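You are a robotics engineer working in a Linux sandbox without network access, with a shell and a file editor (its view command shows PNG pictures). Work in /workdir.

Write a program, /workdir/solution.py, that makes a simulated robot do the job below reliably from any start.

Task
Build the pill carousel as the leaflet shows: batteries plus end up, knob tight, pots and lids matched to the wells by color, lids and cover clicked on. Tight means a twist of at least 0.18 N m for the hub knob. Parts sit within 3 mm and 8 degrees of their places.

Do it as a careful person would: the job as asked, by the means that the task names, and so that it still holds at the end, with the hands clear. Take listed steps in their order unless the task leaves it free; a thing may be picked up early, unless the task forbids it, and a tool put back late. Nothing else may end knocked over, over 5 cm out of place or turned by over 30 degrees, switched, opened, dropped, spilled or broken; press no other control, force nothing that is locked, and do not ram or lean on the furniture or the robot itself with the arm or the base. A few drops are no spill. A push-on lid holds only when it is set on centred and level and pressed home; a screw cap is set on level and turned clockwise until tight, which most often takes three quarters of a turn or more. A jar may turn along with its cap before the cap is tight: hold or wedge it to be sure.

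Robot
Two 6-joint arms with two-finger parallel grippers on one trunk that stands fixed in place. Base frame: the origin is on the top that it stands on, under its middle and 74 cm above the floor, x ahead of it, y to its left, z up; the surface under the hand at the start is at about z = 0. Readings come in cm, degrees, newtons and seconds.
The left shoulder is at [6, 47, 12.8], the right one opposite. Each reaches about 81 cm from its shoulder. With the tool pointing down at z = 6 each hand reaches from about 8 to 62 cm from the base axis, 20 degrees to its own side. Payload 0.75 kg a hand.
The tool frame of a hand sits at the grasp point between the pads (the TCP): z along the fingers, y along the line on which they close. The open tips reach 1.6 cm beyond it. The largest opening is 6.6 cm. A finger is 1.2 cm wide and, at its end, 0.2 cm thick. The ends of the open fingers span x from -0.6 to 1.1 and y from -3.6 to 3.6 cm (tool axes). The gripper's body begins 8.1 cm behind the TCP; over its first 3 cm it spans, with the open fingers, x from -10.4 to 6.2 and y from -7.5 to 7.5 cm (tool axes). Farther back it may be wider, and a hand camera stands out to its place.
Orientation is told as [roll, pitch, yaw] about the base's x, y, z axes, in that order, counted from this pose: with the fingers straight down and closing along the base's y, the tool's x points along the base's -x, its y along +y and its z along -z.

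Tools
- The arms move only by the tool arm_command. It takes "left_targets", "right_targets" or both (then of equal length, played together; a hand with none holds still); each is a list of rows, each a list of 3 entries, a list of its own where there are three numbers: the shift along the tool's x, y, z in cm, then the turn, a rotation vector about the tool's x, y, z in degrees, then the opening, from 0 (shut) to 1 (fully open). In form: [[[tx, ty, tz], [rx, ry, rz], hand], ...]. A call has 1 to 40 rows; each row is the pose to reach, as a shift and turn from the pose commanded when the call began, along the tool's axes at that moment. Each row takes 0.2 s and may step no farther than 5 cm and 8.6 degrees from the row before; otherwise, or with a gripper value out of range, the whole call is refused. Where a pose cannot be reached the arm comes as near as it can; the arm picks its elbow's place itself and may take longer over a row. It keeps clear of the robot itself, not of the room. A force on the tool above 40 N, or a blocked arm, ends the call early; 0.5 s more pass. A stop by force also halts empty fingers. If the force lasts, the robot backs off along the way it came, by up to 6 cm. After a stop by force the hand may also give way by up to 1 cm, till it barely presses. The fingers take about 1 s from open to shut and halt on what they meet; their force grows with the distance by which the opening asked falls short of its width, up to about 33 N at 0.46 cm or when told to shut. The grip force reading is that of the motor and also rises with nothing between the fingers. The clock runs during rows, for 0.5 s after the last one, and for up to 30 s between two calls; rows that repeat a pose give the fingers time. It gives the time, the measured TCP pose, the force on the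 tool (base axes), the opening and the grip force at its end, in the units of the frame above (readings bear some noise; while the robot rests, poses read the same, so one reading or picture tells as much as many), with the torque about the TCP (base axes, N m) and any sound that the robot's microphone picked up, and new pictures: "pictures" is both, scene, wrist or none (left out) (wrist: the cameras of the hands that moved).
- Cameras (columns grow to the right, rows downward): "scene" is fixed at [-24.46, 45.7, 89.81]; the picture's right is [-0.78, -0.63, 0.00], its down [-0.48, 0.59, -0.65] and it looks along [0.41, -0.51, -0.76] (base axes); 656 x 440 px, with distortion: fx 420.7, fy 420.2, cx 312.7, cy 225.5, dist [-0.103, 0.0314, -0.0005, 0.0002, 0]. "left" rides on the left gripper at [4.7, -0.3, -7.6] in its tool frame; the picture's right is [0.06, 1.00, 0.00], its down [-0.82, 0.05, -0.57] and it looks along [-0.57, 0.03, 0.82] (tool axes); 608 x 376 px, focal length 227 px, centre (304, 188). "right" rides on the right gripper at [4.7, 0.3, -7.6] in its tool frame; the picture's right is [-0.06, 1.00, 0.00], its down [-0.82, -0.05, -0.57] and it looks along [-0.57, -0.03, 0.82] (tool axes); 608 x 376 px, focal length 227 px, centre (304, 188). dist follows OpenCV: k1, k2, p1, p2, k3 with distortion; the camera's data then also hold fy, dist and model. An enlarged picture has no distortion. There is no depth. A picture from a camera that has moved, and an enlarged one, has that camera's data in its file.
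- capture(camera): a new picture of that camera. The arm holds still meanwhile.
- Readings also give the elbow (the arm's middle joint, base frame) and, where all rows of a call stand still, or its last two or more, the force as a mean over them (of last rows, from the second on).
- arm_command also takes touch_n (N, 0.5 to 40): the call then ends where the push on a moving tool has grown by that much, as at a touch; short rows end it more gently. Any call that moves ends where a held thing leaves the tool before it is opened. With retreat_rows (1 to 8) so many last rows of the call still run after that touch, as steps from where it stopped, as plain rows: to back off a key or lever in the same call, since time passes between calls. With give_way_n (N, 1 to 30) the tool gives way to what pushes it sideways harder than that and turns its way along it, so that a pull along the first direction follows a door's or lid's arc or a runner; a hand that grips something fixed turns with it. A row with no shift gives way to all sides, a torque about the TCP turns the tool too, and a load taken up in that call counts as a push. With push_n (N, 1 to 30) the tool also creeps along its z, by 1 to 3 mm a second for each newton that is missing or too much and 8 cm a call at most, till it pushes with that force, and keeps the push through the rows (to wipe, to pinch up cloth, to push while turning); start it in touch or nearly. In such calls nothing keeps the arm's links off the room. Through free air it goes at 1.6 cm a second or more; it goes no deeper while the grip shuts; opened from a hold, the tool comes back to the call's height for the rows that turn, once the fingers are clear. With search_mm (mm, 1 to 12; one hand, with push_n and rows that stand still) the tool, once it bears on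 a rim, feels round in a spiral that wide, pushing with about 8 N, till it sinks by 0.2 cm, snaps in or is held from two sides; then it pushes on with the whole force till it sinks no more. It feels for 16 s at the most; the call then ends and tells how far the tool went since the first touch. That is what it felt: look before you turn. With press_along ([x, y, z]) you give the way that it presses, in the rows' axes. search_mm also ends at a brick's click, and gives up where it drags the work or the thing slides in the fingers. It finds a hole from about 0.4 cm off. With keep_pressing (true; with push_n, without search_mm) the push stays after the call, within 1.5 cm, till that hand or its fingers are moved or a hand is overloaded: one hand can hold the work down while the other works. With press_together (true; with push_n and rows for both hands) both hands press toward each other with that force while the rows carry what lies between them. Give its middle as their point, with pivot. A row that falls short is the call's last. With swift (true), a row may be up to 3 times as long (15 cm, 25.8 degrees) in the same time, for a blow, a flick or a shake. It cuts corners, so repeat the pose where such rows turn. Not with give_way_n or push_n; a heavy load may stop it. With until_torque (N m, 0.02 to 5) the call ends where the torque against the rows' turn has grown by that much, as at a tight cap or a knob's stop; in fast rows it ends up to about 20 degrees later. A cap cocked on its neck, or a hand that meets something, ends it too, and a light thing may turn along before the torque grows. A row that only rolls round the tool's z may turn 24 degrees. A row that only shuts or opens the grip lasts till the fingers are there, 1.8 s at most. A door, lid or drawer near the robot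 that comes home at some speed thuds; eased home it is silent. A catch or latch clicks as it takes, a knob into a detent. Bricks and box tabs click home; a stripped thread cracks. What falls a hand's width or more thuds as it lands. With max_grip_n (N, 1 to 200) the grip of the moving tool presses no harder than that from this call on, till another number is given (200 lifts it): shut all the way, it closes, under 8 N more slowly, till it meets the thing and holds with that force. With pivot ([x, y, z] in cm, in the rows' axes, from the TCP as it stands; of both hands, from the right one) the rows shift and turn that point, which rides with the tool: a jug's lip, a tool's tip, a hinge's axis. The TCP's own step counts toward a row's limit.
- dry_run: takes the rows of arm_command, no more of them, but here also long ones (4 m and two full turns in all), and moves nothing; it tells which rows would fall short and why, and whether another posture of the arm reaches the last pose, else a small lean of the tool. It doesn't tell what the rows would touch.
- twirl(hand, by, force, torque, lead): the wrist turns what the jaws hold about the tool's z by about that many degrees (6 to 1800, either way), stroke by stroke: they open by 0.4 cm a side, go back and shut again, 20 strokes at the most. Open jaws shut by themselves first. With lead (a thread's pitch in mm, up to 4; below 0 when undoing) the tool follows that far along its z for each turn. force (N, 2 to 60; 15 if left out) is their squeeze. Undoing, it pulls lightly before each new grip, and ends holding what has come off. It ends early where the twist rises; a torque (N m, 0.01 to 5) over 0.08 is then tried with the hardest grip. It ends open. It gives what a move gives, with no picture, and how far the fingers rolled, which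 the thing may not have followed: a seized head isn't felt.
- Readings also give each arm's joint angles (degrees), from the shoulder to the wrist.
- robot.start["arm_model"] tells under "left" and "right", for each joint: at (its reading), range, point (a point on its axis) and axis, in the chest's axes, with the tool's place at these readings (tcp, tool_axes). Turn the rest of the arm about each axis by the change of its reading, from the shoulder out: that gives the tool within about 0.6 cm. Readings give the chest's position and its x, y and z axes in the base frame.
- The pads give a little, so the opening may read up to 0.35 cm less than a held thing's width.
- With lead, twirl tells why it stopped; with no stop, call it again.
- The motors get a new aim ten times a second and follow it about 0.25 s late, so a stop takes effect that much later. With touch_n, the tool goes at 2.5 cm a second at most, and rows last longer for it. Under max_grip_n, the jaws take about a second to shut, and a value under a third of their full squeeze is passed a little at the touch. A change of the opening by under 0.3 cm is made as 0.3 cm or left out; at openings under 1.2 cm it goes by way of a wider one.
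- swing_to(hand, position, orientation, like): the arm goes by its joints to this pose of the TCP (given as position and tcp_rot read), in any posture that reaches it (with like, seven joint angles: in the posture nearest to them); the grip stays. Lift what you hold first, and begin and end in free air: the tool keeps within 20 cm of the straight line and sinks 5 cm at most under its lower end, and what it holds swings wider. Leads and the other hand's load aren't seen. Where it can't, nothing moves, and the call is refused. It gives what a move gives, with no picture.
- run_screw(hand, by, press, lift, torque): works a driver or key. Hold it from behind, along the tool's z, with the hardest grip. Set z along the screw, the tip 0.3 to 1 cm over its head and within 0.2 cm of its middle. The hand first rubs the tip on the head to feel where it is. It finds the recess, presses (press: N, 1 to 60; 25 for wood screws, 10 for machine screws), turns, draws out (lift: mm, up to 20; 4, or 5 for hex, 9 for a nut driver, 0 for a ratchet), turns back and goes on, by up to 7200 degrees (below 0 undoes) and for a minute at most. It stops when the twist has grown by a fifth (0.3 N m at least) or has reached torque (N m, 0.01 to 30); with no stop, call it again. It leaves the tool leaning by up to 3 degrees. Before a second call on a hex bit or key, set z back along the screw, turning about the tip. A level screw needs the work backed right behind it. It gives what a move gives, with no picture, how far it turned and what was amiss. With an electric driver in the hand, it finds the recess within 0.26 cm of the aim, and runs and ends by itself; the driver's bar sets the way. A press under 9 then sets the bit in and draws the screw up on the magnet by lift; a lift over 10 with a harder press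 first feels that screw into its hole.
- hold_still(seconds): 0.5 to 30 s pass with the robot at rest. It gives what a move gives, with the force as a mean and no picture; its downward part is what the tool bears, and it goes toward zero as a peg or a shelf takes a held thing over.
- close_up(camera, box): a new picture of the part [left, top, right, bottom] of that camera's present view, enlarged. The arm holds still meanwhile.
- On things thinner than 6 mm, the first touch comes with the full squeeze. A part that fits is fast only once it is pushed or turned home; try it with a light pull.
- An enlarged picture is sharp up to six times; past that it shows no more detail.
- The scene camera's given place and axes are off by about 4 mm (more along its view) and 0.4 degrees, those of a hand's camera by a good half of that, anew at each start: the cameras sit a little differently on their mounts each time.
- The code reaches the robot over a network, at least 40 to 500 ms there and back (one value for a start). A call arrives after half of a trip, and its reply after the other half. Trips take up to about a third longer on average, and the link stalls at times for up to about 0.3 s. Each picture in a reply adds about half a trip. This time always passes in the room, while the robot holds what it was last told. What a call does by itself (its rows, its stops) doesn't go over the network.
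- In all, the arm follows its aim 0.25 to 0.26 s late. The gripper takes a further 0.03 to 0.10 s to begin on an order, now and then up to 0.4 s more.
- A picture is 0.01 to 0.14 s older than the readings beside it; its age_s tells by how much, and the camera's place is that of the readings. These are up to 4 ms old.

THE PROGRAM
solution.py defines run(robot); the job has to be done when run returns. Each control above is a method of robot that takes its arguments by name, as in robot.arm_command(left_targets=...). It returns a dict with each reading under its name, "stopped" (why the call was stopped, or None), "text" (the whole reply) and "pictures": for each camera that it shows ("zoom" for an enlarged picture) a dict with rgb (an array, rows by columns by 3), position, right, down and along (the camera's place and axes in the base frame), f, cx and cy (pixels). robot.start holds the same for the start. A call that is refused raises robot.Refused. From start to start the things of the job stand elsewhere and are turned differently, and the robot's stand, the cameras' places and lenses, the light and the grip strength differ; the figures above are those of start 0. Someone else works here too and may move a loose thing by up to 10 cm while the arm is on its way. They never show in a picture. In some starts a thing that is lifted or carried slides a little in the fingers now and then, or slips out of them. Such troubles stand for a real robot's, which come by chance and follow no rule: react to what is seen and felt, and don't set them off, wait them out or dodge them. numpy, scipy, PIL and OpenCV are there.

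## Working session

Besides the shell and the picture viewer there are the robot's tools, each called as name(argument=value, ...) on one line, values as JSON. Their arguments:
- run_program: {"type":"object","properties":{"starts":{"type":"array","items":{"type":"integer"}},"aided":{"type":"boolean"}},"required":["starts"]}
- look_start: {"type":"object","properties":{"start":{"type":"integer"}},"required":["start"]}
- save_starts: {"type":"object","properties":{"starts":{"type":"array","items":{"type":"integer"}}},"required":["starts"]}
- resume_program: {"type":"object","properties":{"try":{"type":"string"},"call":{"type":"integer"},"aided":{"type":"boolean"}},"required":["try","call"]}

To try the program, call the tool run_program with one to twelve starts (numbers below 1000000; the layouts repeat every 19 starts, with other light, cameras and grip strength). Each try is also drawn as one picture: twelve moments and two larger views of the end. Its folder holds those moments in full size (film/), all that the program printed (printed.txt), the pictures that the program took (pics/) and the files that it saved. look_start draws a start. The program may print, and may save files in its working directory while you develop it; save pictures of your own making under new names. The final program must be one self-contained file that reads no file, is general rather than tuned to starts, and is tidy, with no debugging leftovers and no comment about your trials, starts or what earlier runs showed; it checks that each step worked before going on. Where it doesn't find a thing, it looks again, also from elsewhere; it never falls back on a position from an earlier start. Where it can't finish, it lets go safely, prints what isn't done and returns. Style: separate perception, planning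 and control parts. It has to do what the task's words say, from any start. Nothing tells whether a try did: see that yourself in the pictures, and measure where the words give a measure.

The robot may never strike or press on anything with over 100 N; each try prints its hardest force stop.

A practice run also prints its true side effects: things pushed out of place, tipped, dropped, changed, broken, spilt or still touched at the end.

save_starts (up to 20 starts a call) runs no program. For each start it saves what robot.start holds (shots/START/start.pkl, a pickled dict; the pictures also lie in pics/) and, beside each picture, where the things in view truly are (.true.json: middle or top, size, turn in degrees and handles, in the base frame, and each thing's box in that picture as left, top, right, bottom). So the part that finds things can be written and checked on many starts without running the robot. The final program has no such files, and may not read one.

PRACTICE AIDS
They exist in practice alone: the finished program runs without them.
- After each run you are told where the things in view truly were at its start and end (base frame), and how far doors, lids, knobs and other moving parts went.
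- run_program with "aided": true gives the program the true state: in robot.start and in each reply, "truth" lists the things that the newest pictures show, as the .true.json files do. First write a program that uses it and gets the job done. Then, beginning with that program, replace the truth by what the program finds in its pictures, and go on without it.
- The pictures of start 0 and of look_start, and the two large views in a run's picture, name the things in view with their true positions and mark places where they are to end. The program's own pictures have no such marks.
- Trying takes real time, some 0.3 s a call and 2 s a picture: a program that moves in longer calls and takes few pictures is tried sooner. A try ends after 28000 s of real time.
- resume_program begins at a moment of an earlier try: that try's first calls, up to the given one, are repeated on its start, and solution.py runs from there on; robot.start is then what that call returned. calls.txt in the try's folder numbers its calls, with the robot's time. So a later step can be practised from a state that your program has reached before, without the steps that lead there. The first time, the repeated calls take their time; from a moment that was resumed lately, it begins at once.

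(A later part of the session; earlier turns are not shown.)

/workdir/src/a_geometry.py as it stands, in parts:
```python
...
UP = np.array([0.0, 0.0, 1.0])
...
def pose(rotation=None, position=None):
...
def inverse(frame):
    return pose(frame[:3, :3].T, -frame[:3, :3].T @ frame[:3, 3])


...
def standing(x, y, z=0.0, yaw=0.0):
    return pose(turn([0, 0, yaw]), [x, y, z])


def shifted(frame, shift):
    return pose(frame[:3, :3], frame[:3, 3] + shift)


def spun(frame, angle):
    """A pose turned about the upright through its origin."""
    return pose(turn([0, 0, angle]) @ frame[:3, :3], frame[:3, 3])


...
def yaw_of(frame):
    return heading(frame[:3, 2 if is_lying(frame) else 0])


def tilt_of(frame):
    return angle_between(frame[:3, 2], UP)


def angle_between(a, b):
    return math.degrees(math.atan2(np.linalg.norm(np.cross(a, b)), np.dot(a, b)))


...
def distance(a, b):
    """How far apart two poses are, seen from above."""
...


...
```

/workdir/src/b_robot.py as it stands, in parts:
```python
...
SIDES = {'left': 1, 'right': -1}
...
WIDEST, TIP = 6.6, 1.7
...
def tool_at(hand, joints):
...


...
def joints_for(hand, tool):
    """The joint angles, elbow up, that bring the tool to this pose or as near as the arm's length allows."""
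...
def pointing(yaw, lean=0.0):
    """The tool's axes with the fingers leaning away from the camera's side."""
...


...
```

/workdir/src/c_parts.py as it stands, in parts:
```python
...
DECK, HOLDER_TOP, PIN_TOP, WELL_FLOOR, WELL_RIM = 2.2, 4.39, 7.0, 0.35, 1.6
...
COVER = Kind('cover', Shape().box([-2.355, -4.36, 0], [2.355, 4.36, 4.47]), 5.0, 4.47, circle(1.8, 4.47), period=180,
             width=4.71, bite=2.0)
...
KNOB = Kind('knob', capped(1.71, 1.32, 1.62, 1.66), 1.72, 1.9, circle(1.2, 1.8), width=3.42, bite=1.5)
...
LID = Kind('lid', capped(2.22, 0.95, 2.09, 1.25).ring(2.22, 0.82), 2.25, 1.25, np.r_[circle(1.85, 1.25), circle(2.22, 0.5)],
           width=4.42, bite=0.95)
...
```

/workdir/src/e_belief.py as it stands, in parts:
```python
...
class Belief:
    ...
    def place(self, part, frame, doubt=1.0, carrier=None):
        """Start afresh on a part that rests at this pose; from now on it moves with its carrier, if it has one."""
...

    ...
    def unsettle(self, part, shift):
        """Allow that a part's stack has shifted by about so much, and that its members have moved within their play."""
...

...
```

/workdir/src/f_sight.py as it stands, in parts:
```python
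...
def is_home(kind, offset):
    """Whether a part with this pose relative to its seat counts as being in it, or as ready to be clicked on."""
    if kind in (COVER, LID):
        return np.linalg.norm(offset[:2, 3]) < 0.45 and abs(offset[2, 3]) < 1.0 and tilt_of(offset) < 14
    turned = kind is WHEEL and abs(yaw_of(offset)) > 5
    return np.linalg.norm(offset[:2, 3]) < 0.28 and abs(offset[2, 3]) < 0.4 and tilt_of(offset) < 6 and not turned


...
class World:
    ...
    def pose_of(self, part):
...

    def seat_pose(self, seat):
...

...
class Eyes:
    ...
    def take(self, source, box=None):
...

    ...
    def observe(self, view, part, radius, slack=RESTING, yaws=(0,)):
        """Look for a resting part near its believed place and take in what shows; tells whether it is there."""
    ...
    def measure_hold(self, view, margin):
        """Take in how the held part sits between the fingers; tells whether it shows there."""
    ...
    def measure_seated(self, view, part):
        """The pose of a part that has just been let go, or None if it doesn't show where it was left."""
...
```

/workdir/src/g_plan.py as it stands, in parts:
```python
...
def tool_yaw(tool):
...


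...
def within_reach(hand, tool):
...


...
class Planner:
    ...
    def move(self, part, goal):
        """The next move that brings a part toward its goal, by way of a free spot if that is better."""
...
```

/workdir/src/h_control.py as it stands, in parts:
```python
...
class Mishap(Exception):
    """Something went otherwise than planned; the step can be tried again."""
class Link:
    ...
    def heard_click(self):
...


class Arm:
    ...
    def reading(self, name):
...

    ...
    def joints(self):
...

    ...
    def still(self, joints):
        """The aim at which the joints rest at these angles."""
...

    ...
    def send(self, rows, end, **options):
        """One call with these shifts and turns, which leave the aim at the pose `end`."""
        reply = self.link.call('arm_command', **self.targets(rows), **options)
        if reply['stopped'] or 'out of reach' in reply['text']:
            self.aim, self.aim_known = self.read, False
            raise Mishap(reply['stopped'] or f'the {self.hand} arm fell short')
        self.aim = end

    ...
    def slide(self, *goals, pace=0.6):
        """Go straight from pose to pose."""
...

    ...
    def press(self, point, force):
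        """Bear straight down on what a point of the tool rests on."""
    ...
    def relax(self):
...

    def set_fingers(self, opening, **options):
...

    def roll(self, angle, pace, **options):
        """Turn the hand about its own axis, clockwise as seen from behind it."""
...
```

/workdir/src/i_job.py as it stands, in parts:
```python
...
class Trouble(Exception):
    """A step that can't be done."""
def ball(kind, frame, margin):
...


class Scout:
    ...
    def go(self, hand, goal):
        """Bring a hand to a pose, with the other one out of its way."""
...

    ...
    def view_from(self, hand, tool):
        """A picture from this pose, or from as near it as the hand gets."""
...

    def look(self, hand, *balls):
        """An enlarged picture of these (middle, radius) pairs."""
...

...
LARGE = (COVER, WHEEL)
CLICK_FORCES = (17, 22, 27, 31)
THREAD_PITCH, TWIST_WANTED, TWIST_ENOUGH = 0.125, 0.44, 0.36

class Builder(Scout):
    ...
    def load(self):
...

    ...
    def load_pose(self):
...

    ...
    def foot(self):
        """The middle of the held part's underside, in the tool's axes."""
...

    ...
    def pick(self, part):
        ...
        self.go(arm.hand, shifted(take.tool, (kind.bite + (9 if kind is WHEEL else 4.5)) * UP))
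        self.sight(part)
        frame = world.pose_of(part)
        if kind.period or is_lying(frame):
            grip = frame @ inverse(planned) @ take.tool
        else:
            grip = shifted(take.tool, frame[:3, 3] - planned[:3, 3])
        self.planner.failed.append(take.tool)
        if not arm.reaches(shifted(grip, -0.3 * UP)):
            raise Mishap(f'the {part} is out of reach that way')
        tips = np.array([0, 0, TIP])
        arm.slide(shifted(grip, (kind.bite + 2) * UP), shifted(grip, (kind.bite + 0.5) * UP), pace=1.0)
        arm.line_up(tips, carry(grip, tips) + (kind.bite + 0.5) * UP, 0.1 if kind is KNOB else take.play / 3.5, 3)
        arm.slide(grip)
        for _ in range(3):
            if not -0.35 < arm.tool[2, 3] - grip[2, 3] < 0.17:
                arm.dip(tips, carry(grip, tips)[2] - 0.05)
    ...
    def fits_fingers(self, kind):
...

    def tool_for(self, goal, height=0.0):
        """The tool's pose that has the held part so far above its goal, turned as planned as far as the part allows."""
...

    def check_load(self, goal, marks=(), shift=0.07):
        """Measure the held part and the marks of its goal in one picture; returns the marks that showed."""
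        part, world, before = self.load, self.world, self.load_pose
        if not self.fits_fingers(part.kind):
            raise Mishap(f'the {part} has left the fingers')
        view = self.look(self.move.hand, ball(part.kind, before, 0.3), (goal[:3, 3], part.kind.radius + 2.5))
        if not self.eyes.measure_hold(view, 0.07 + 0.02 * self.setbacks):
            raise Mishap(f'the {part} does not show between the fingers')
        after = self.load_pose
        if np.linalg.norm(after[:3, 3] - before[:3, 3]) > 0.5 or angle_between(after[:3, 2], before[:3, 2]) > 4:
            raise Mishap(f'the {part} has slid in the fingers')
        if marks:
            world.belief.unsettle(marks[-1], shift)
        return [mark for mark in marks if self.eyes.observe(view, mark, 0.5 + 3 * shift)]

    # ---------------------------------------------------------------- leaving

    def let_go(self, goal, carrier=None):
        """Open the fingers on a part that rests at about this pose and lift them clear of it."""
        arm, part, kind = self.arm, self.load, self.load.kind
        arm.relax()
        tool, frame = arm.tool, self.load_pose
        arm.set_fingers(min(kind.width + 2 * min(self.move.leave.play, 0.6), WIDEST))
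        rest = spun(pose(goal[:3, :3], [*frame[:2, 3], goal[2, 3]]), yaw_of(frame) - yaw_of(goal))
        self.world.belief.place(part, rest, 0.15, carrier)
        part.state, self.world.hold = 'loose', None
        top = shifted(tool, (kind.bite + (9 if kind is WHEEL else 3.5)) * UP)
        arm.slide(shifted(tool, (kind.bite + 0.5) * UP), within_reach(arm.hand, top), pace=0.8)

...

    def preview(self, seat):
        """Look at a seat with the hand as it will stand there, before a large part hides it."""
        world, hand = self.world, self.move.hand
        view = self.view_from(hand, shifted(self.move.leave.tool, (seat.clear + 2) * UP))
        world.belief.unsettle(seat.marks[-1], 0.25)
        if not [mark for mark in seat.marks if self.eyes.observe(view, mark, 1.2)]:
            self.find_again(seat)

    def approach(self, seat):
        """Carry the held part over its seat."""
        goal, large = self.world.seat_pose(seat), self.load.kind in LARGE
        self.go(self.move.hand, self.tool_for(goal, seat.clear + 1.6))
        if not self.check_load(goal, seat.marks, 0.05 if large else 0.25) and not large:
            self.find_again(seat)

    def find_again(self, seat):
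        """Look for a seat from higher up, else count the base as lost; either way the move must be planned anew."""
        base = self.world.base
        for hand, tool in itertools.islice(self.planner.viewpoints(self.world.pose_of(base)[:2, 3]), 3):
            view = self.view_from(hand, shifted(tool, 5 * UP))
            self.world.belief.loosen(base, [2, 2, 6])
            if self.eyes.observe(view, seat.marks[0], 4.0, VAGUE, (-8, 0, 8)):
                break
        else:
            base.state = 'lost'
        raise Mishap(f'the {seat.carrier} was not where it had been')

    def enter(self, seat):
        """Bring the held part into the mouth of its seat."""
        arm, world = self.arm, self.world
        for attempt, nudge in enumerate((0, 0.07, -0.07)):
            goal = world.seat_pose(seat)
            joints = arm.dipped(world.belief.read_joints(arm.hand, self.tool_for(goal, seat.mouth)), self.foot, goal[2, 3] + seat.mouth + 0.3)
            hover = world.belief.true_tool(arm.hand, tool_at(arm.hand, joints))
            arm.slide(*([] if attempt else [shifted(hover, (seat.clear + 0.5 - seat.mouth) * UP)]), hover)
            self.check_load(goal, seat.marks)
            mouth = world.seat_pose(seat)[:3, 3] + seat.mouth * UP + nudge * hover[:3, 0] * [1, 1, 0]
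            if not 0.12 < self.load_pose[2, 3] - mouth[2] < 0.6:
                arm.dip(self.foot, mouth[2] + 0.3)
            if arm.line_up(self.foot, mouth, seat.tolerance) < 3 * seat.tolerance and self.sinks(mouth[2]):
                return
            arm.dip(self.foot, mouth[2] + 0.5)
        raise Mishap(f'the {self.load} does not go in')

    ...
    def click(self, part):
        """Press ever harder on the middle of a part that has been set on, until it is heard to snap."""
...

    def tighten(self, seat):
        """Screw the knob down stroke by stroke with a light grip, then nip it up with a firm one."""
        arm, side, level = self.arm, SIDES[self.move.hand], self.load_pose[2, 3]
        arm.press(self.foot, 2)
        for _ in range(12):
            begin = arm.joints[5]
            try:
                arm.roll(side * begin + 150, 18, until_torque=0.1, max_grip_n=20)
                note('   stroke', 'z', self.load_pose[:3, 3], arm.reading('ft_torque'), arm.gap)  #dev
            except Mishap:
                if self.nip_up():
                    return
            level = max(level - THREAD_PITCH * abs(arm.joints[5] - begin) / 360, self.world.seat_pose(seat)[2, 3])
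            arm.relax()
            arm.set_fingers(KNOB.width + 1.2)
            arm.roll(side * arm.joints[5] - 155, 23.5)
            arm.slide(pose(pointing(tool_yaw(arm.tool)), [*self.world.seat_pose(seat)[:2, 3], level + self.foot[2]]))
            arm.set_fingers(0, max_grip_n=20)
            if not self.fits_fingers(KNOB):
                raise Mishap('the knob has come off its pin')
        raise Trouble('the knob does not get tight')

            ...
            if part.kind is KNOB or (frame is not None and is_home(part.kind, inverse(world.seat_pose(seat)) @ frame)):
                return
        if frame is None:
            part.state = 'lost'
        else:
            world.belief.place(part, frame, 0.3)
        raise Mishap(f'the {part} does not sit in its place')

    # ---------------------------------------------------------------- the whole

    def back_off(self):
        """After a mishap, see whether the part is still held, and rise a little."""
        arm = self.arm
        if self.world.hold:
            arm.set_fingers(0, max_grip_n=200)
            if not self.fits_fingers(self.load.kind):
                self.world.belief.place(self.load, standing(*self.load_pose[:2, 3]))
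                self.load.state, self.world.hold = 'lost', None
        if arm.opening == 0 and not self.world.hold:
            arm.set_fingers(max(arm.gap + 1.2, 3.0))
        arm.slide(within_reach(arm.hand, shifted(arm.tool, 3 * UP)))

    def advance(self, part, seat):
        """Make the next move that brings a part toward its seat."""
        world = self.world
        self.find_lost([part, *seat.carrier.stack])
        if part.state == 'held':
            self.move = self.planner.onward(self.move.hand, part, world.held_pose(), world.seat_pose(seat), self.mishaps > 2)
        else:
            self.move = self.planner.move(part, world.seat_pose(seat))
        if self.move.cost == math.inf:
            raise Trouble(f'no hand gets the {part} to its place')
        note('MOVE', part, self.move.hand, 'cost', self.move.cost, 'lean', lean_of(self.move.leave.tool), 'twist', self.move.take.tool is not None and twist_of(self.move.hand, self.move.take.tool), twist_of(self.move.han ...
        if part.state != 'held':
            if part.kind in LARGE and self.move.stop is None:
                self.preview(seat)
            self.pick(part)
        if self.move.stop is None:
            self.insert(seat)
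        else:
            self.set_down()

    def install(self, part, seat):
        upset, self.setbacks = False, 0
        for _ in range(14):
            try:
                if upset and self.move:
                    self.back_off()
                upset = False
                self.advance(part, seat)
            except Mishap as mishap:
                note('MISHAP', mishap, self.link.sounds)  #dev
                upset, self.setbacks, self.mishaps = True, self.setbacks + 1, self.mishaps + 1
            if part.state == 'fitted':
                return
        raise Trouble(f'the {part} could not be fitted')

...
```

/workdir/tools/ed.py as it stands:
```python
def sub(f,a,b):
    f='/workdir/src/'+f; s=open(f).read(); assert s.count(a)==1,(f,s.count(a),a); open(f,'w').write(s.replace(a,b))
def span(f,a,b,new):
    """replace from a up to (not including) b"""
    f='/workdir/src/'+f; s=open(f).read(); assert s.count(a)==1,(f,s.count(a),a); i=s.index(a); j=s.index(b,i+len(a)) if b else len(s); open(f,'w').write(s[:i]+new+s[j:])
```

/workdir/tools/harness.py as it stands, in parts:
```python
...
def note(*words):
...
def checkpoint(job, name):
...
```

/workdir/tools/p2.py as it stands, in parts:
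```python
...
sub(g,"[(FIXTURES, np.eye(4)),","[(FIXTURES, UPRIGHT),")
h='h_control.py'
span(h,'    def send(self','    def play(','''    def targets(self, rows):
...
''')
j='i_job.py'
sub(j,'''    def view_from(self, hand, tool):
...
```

```bash
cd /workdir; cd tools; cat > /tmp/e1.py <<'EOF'
from ed import *
sub('h_control.py', "            self.aim, self.aim_known = self.read, False\n", "            self.aim, self.aim_known = tool_at(self.hand, self.still(self.joints)), False\n")
sub('f_sight.py', "abs(offset[2, 3]) < 0.4 and tilt_of(offset) < 6 and not turned", "abs(offset[2, 3]) < 0.3 + 0.8 / kind.radius and tilt_of(offset) < 6 and not turned")
sub('i_job.py', "shifted(grip, -0.3 * UP)", "shifted(grip, -0.7 * UP)")
sub('i_job.py', "THREAD_PITCH, TWIST_WANTED, TWIST_ENOUGH = 0.125, 0.44, 0.36", "THREAD_PITCH, THREAD_LENGTH = 0.125, 0.65\nTWIST_WANTED, TWIST_ENOUGH = 0.47, 0.40")
span('i_job.py', "    def check_load(self, goal, marks=(), shift=0.07):", "    # ---------------------------------------------------------------- leaving", '''    def check_load(self, goal):
        """Measure the held part in a picture that also shows its goal; returns the picture."""
        part, before = self.load, self.load_pose
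        if not self.fits_fingers(part.kind):
            raise Mishap(f'the {part} has left the fingers')
        view = self.look(self.move.hand, ball(part.kind, before, 0.3), (goal[:3, 3], part.kind.radius + 2.5))
        if not self.eyes.measure_hold(view, 0.07 + 0.02 * self.setbacks):
            raise Mishap(f'the {part} does not show between the fingers')
        after = self.load_pose
        if np.linalg.norm(after[:3, 3] - before[:3, 3]) > 0.5 or angle_between(after[:3, 2], before[:3, 2]) > 4:
            raise Mishap(f'the {part} has slid in the fingers')
        return view

    def check_seat(self, seat, view, shift):
        """Measure a seat that may have shifted by about so much; tells whether any of its marks showed."""
        self.world.belief.unsettle(seat.marks[-1], shift)
        return any([self.eyes.observe(view, mark, 0.5 + 3 * shift) for mark in seat.marks])

''')
span('i_job.py', "    def let_go(self, goal, carrier=None):", "        tool, frame = arm.tool, self.load_pose", '''    def let_go(self, goal, carrier=None):
        """Open the fingers on a part that rests at about this pose and lift them clear of it."""
        arm, part, kind = self.arm, self.load, self.load.kind
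        if not self.is_on_pin():
            arm.relax()
''')
span('i_job.py', "    def preview(self, seat):", "    def find_again(self, seat):", '''    def preview(self, seat):
        """Look at a seat with the hand as it will stand there, before a large part hides it."""
        view = self.view_from(self.move.hand, shifted(self.move.leave.tool, (seat.clear + 2) * UP))
        if not self.check_seat(seat, view, 0.25):
            self.find_again(seat)

    def approach(self, seat):
        """Carry the held part over its seat."""
        hand, goal = self.move.hand, self.world.seat_pose(seat)
        self.go(hand, self.tool_for(goal, seat.clear + 1.6))
        view = self.check_load(goal)
        if self.load.kind in LARGE:
            self.check_seat(seat, view, 0.05)
        elif not self.check_seat(seat, view, 0.25) and not self.check_seat(seat, self.eyes.take(hand), 0.25):
            self.find_again(seat)

''')
sub('i_job.py', "            self.check_load(goal, seat.marks)\n", "            self.check_seat(seat, self.check_load(goal), 0.07)\n")
span('i_job.py', "    def tighten(self, seat):", "    # ---------------------------------------------------------------- the whole", '''    def is_on_pin(self):
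        """Whether the hand is at the knob, and the knob so low on its pin that the thread may have caught."""
        return (self.load.kind is KNOB and distance(self.load_pose, self.world.pose_of(self.world.base)) < 0.8
                and self.load_pose[2, 3] < PIN_TOP + 0.1)

    def tighten(self, seat):
        """Screw the knob down stroke by stroke with a light grip, then nip it up with a firm one."""
        arm, side, level = self.arm, SIDES[self.move.hand], self.load_pose[2, 3]
        arm.press(self.foot, 2)
        for _ in range(12):
            begin = arm.joints[5]
            try:
                arm.roll(side * begin + 150, 18, until_torque=0.1, max_grip_n=20)
                note('   stroke', 'z', self.load_pose[:3, 3], arm.reading('ft_torque'), arm.gap)  #dev
                arm.relax()
            except Mishap:
                if self.nip_up():
                    return
            level = max(level - THREAD_PITCH * abs(arm.joints[5] - begin) / 360, self.world.seat_pose(seat)[2, 3])
            arm.set_fingers(KNOB.width + 1.2)
            arm.roll(side * arm.joints[5] - 155, 23.5)
            arm.slide(pose(pointing(tool_yaw(arm.tool)), [*self.world.seat_pose(seat)[:2, 3], level + self.foot[2]]))
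            arm.set_fingers(0, max_grip_n=20)
            if not self.fits_fingers(KNOB):
                raise Mishap('the knob has come off its pin')
        raise Trouble('the knob does not get tight')

    def nip_up(self):
        """Turn on in small steps; tells whether the twist, with the wrist's own friction in it, has got high enough."""
        arm, twists = self.arm, [0.0]
        arm.roll(1.0, 1.0, max_grip_n=200)
        while np.mean(twists[-2:]) < TWIST_WANTED and len(twists) < 22 and abs(arm.joints[5]) < 169:
            arm.roll(2.0, 2.0)
            twists.append(arm.reading('ft_torque')[2])
            note('   nip', arm.reading('ft_torque'), arm.joints[5] - joints_for(arm.hand, arm.aim)[5], arm.gap, self.link.sounds)  #dev
        return np.mean(twists[-2:]) > TWIST_ENOUGH

    def insert(self, seat):
        part, world, arm = self.load, self.world, self.arm
        self.link.sounds = ''
        if not self.is_on_pin():
            self.approach(seat)
            self.enter(seat)
        goal = world.seat_pose(seat)
        if part.kind is KNOB:
            checkpoint(self, 'knob down')  #dev
            self.tighten(seat)
        elif part.kind is not LID:
            arm.slide(self.tool_for(goal, 0.15 if part.kind is COVER else -0.2), pace=0.45)
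            if self.load_pose[2, 3] > goal[2, 3] + (0.9 if part.kind is COVER else 0.5):
                raise Mishap(f'the {part} does not go home')
        note('   HOME', part, self.load_pose[:3, 3] - goal[:3, 3])  #dev
        self.let_go(goal, seat.carrier)
        if part.kind is not KNOB:
            self.confirm(part, seat)
        self.finish(part)

    def finish(self, part):
        if part.kind in (COVER, LID) and not self.link.heard_click():
            self.click(part)
        part.state = 'fitted'

    def confirm(self, part, seat):
        """See that a part sits in its seat, if need be from several sides."""
        world, hand = self.world, self.move.hand
        for swing in (0, 40, -80):
            if swing:
                self.go(hand, spun(shifted(self.arm.tool, 1.5 * UP), swing))
            view = self.look(hand, ball(part.kind, world.seat_pose(seat), 3))
            self.check_seat(seat, view, 0.1)
            frame = self.eyes.measure_seated(view, part)
            note('   FITTED', part, None if frame is None else (inverse(world.seat_pose(seat)) @ frame)[:3, 3], None if frame is None else yaw_of(inverse(world.seat_pose(seat)) @ frame))  #dev
            if frame is not None and is_home(part.kind, inverse(world.seat_pose(seat)) @ frame):
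                return
        if frame is None:
            part.state = 'lost'
        else:
            world.belief.place(part, frame, 0.3)
        raise Mishap(f'the {part} does not sit in its place')

''')
span('i_job.py', "    def back_off(self):", "    def advance(self, part, seat):", '''    def back_off(self):
        """See whether the part is still held, and rise a little; the knob is not pulled off its pin."""
        arm = self.arm
        if self.world.hold and self.is_on_pin():
            self.let_go(standing(*self.load_pose[:3, 3]), self.world.wheel)
        if self.world.hold:
            arm.set_fingers(0, max_grip_n=200)
            if not self.fits_fingers(self.load.kind):
                self.world.belief.place(self.load, standing(*self.load_pose[:2, 3], 0, yaw_of(self.load_pose)))
                self.load.state, self.world.hold = 'lost', None
        if arm.opening == 0 and not self.world.hold:
            arm.set_fingers(max(arm.gap + 1.2, 3.0))
        arm.slide(within_reach(arm.hand, shifted(arm.tool, 3 * UP)))

    def recover(self, part, seat):
        """Get clear after a mishap; a part that has slipped out over its seat may have fallen into it."""
        world, was_held = self.world, part.state == 'held'
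        self.back_off()
        if was_held and part.state == 'lost' and distance(world.pose_of(part), world.seat_pose(seat)) < 2.5:
            goal = shifted(world.seat_pose(seat), THREAD_LENGTH * (part.kind is KNOB) * UP)
            world.belief.place(part, goal, 0.15, seat.carrier)
            part.state = 'loose'
            self.arm.set_fingers(WIDEST)
            self.confirm(part, seat)
            if part.kind is not KNOB:
                self.finish(part)

''')
sub('i_job.py', """                if upset and self.move:
                    self.back_off()
                upset = False
                self.advance(part, seat)
""", """                if upset and self.move:
                    self.recover(part, seat)
                else:
                    self.advance(part, seat)
                upset = False
""")
sub('i_job.py', "        for _ in range(14):\n", "        for _ in range(24):\n")
EOF
python /tmp/e1.py 2>&1 || PYTHONPATH=. python /tmp/e1.py; cd ..; python tools/build.py dev; cat tools/mock.py | head -70; cat tools/m3.py
```

```text
Traceback (most recent call last):
  File "/tmp/e1.py", line 1, in <module>
    from ed import *
ModuleNotFoundError: No module named 'ed'
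2244 lines
"""kinematic dry run of the job from a checkpoint: mock.py RUN [CALL]"""
from dev import *
import traceback
use(globals())
class Robot:
    class Refused(Exception): pass
    def __init__(s):
        s.start=pickle.load(open('/workdir/shots/0/start.pkl','rb')); s.r={k:v for k,v in s.start.items() if k!='pictures'}; s.r['text']=''; s.r['stopped']=None
        s.aim={h:pose(Rotation.from_euler('xyz',s.r[h+'_tcp_rot'],degrees=True).as_matrix()@TOOL_DOWN,s.r[h+'_position']) for h in SIDES}; s.calls=0; s.time=0; s.strokes=0
    def out(s,h,**k):
        q=joints_for(h,s.aim[h]); T=tool_at(h,q+0.46*gravity_load(h,q))
        s.r=dict(s.r,text='',stopped=None); s.r[h+'_position']=T[:3,3].tolist(); s.r[h+'_tcp_rot']=Rotation.from_matrix(T[:3,:3]@TOOL_DOWN).as_euler('xyz',degrees=True).tolist(); s.r[h+'_ft_torque']=[0,0,.5]; s.r.update(k); s.calls+=1
        return s.r
    def swing_to(s,hand,position,orientation,like):
        s.aim[hand]=pose(Rotation.from_euler('xyz',orientation,degrees=True).as_matrix()@TOOL_DOWN,position); return s.out(hand)
    def dry_run(s,**k): return {'text':''}
    def arm_command(s,**k):
        h='left' if 'left_targets' in k else 'right'; rows=k[h+'_targets']; assert 0<len(rows)<=40; last=np.eye(4)
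        for t,r,g in rows:
            T=pose(turn(r),t); roll=abs(r[0])+abs(r[1])+np.abs(t).sum()<1e-6
            assert np.linalg.norm(T[:3,3]-last[:3,3])<=5 and angle_apart(T,last)<=(24 if roll else 8.6) and 0<=g<=1; last=T
        s.aim[h]=s.aim[h]@last; s.time+=.2*len(rows)+.5; extra={h+'_finger_gap':g*6.6 if g else (job.world.hold.part.kind.width-.12 if job.world.hold else 0)}
        if 'until_torque' in k:
            s.strokes+=1
            if s.strokes==7: extra['stopped']='torque'
        return s.out(h,**extra)
def main(ck,verbose=False,tweak=None):
    global job
    G['checkpoint']=lambda *a:None; G['_traceback']=traceback
    G['note']=lambda *w:print(*[f'{x:.1f}' if isinstance(x,float) else x for x in w]) if any(k in str(w[0]) for k in (('MOVE',) if verbose else ())+('MISHAP','tight','Trace','SEARCH','INSPECT')) else None
    robot=Robot(); job=Builder(robot); w=loadworld(ck) if isinstance(ck,str) else ck
    for h in SIDES: w.belief.mean[w.belief.slots[h]]=0
    job.world=job.eyes.world=job.planner.world=w; job.eyes.belief=w.belief
    for a in job.arms.values(): a.belief=w.belief
    if tweak: tweak(w)
    e=job.eyes; e.take=lambda *a,**k:None; e.correct=lambda v:v; e.observe=lambda *a,**k:True; e.missing=lambda *a:[]; e.measure_hold=lambda *a:True
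    e.measure_seated=lambda v,p:w.pose_of(p); job.fits_fingers=lambda kind:job.arm.opening==0
    press=Arm.press
    def fake(arm,point,force):
        if force>=17: job.link.sounds+='snap'
    Arm.press=fake; Arm.band=lambda s,j:np.zeros(6)
    moves=[]; adv=job.pick
    def pick(part):
        b=job.planner.berth(job.move.hand,job.move.take.tool,hand_points(min(part.kind.width+2*job.move.take.play,6.6))[0])
        if b<1.2: print('  berth',part,round(b,2),'cost',round(job.move.cost,1),'lean',round(lean_of(job.move.take.tool)))
        moves.append((str(part),job.move.hand[0],round(job.move.cost,1),round(math.degrees(math.asin(job.move.leave.tool[2,0]))*-1),job.move.stop is not None)); adv(part)
    job.pick=pick
    insp=job.inspect; state=[0]
    def inspect():
        state[0]+=1; w.belief.mean[w.belief.slots[w.wheel][2]]=5 if state[0]==1 else 0
        return insp()
    job.inspect=inspect
    t=time.process_time()
    try: job.build()
    except Exception: traceback.print_exc()
    job.withdraw()
    print('calls',robot.calls,'time',round(robot.time),'cpu',round(time.process_time()-t),'moves',len(moves),'leans',[(m[0],m[3]) for m in moves if m[3]>12 or m[3]<0],'max cost',max([m[2] for m in moves]+[0]),'left',[str(p) for p,_ in job.steps() if p.state!='fitted'])
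if __name__=='__main__':
    run=sys.argv[1]; cks=sorted(glob.glob(f'/workdir/runs/{run}/ck_*.pkl'),key=lambda f:int(f.split('_')[-1][:-4]))
    main(cks[min(1,len(cks)-1)],len(sys.argv)>2)
"""mock on the last checkpoint of survey runs: m3.py RUN..."""
from mock import *
for run in sys.argv[1:]:
    cks=sorted(glob.glob(f'/workdir/runs/{run}/ck_*.pkl'),key=lambda f:int(f.split('_')[-1][:-4]))
    w=loadworld(cks[-1]); print('==',run,'L',int(run.split('start')[1])%19,'leaflet',w.belief.state(w.leaflet),flush=True)
    for p in w.lost():
        w.belief.place(p,standing(30,0)); w.belief.place(p,Planner(w).free_spots(p,'right' if p.colour else 'left')[-1]); p.state='loose'
    try: main(w)
    except Exception: traceback.print_exc()
    sys.stdout.flush()
```

```bash
cd /workdir/tools; time python m3.py 018_start19 2>&1 | tail -8; cd ..; python tools/build.py dev
```

```text
== 018_start19 L 0 leaflet [49.45  1.77 -0.29]
  berth battery 0.95 cost 4.8 lean 0
   tight route -0.2
   tight route -0.6
   tight route -0.2
INSPECT [] [-0.01 -0.    5.  ]
INSPECT [] [-0.01 -0.    0.  ]
calls 369 time 779 cpu 56 moves 25 leans [('battery', -20), ('bushing', 28), ('green pot', 20)] max cost 6.8 left []
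2244 lines
real	0m59.423s
user	0m57.062s
sys	0m0.183s
```

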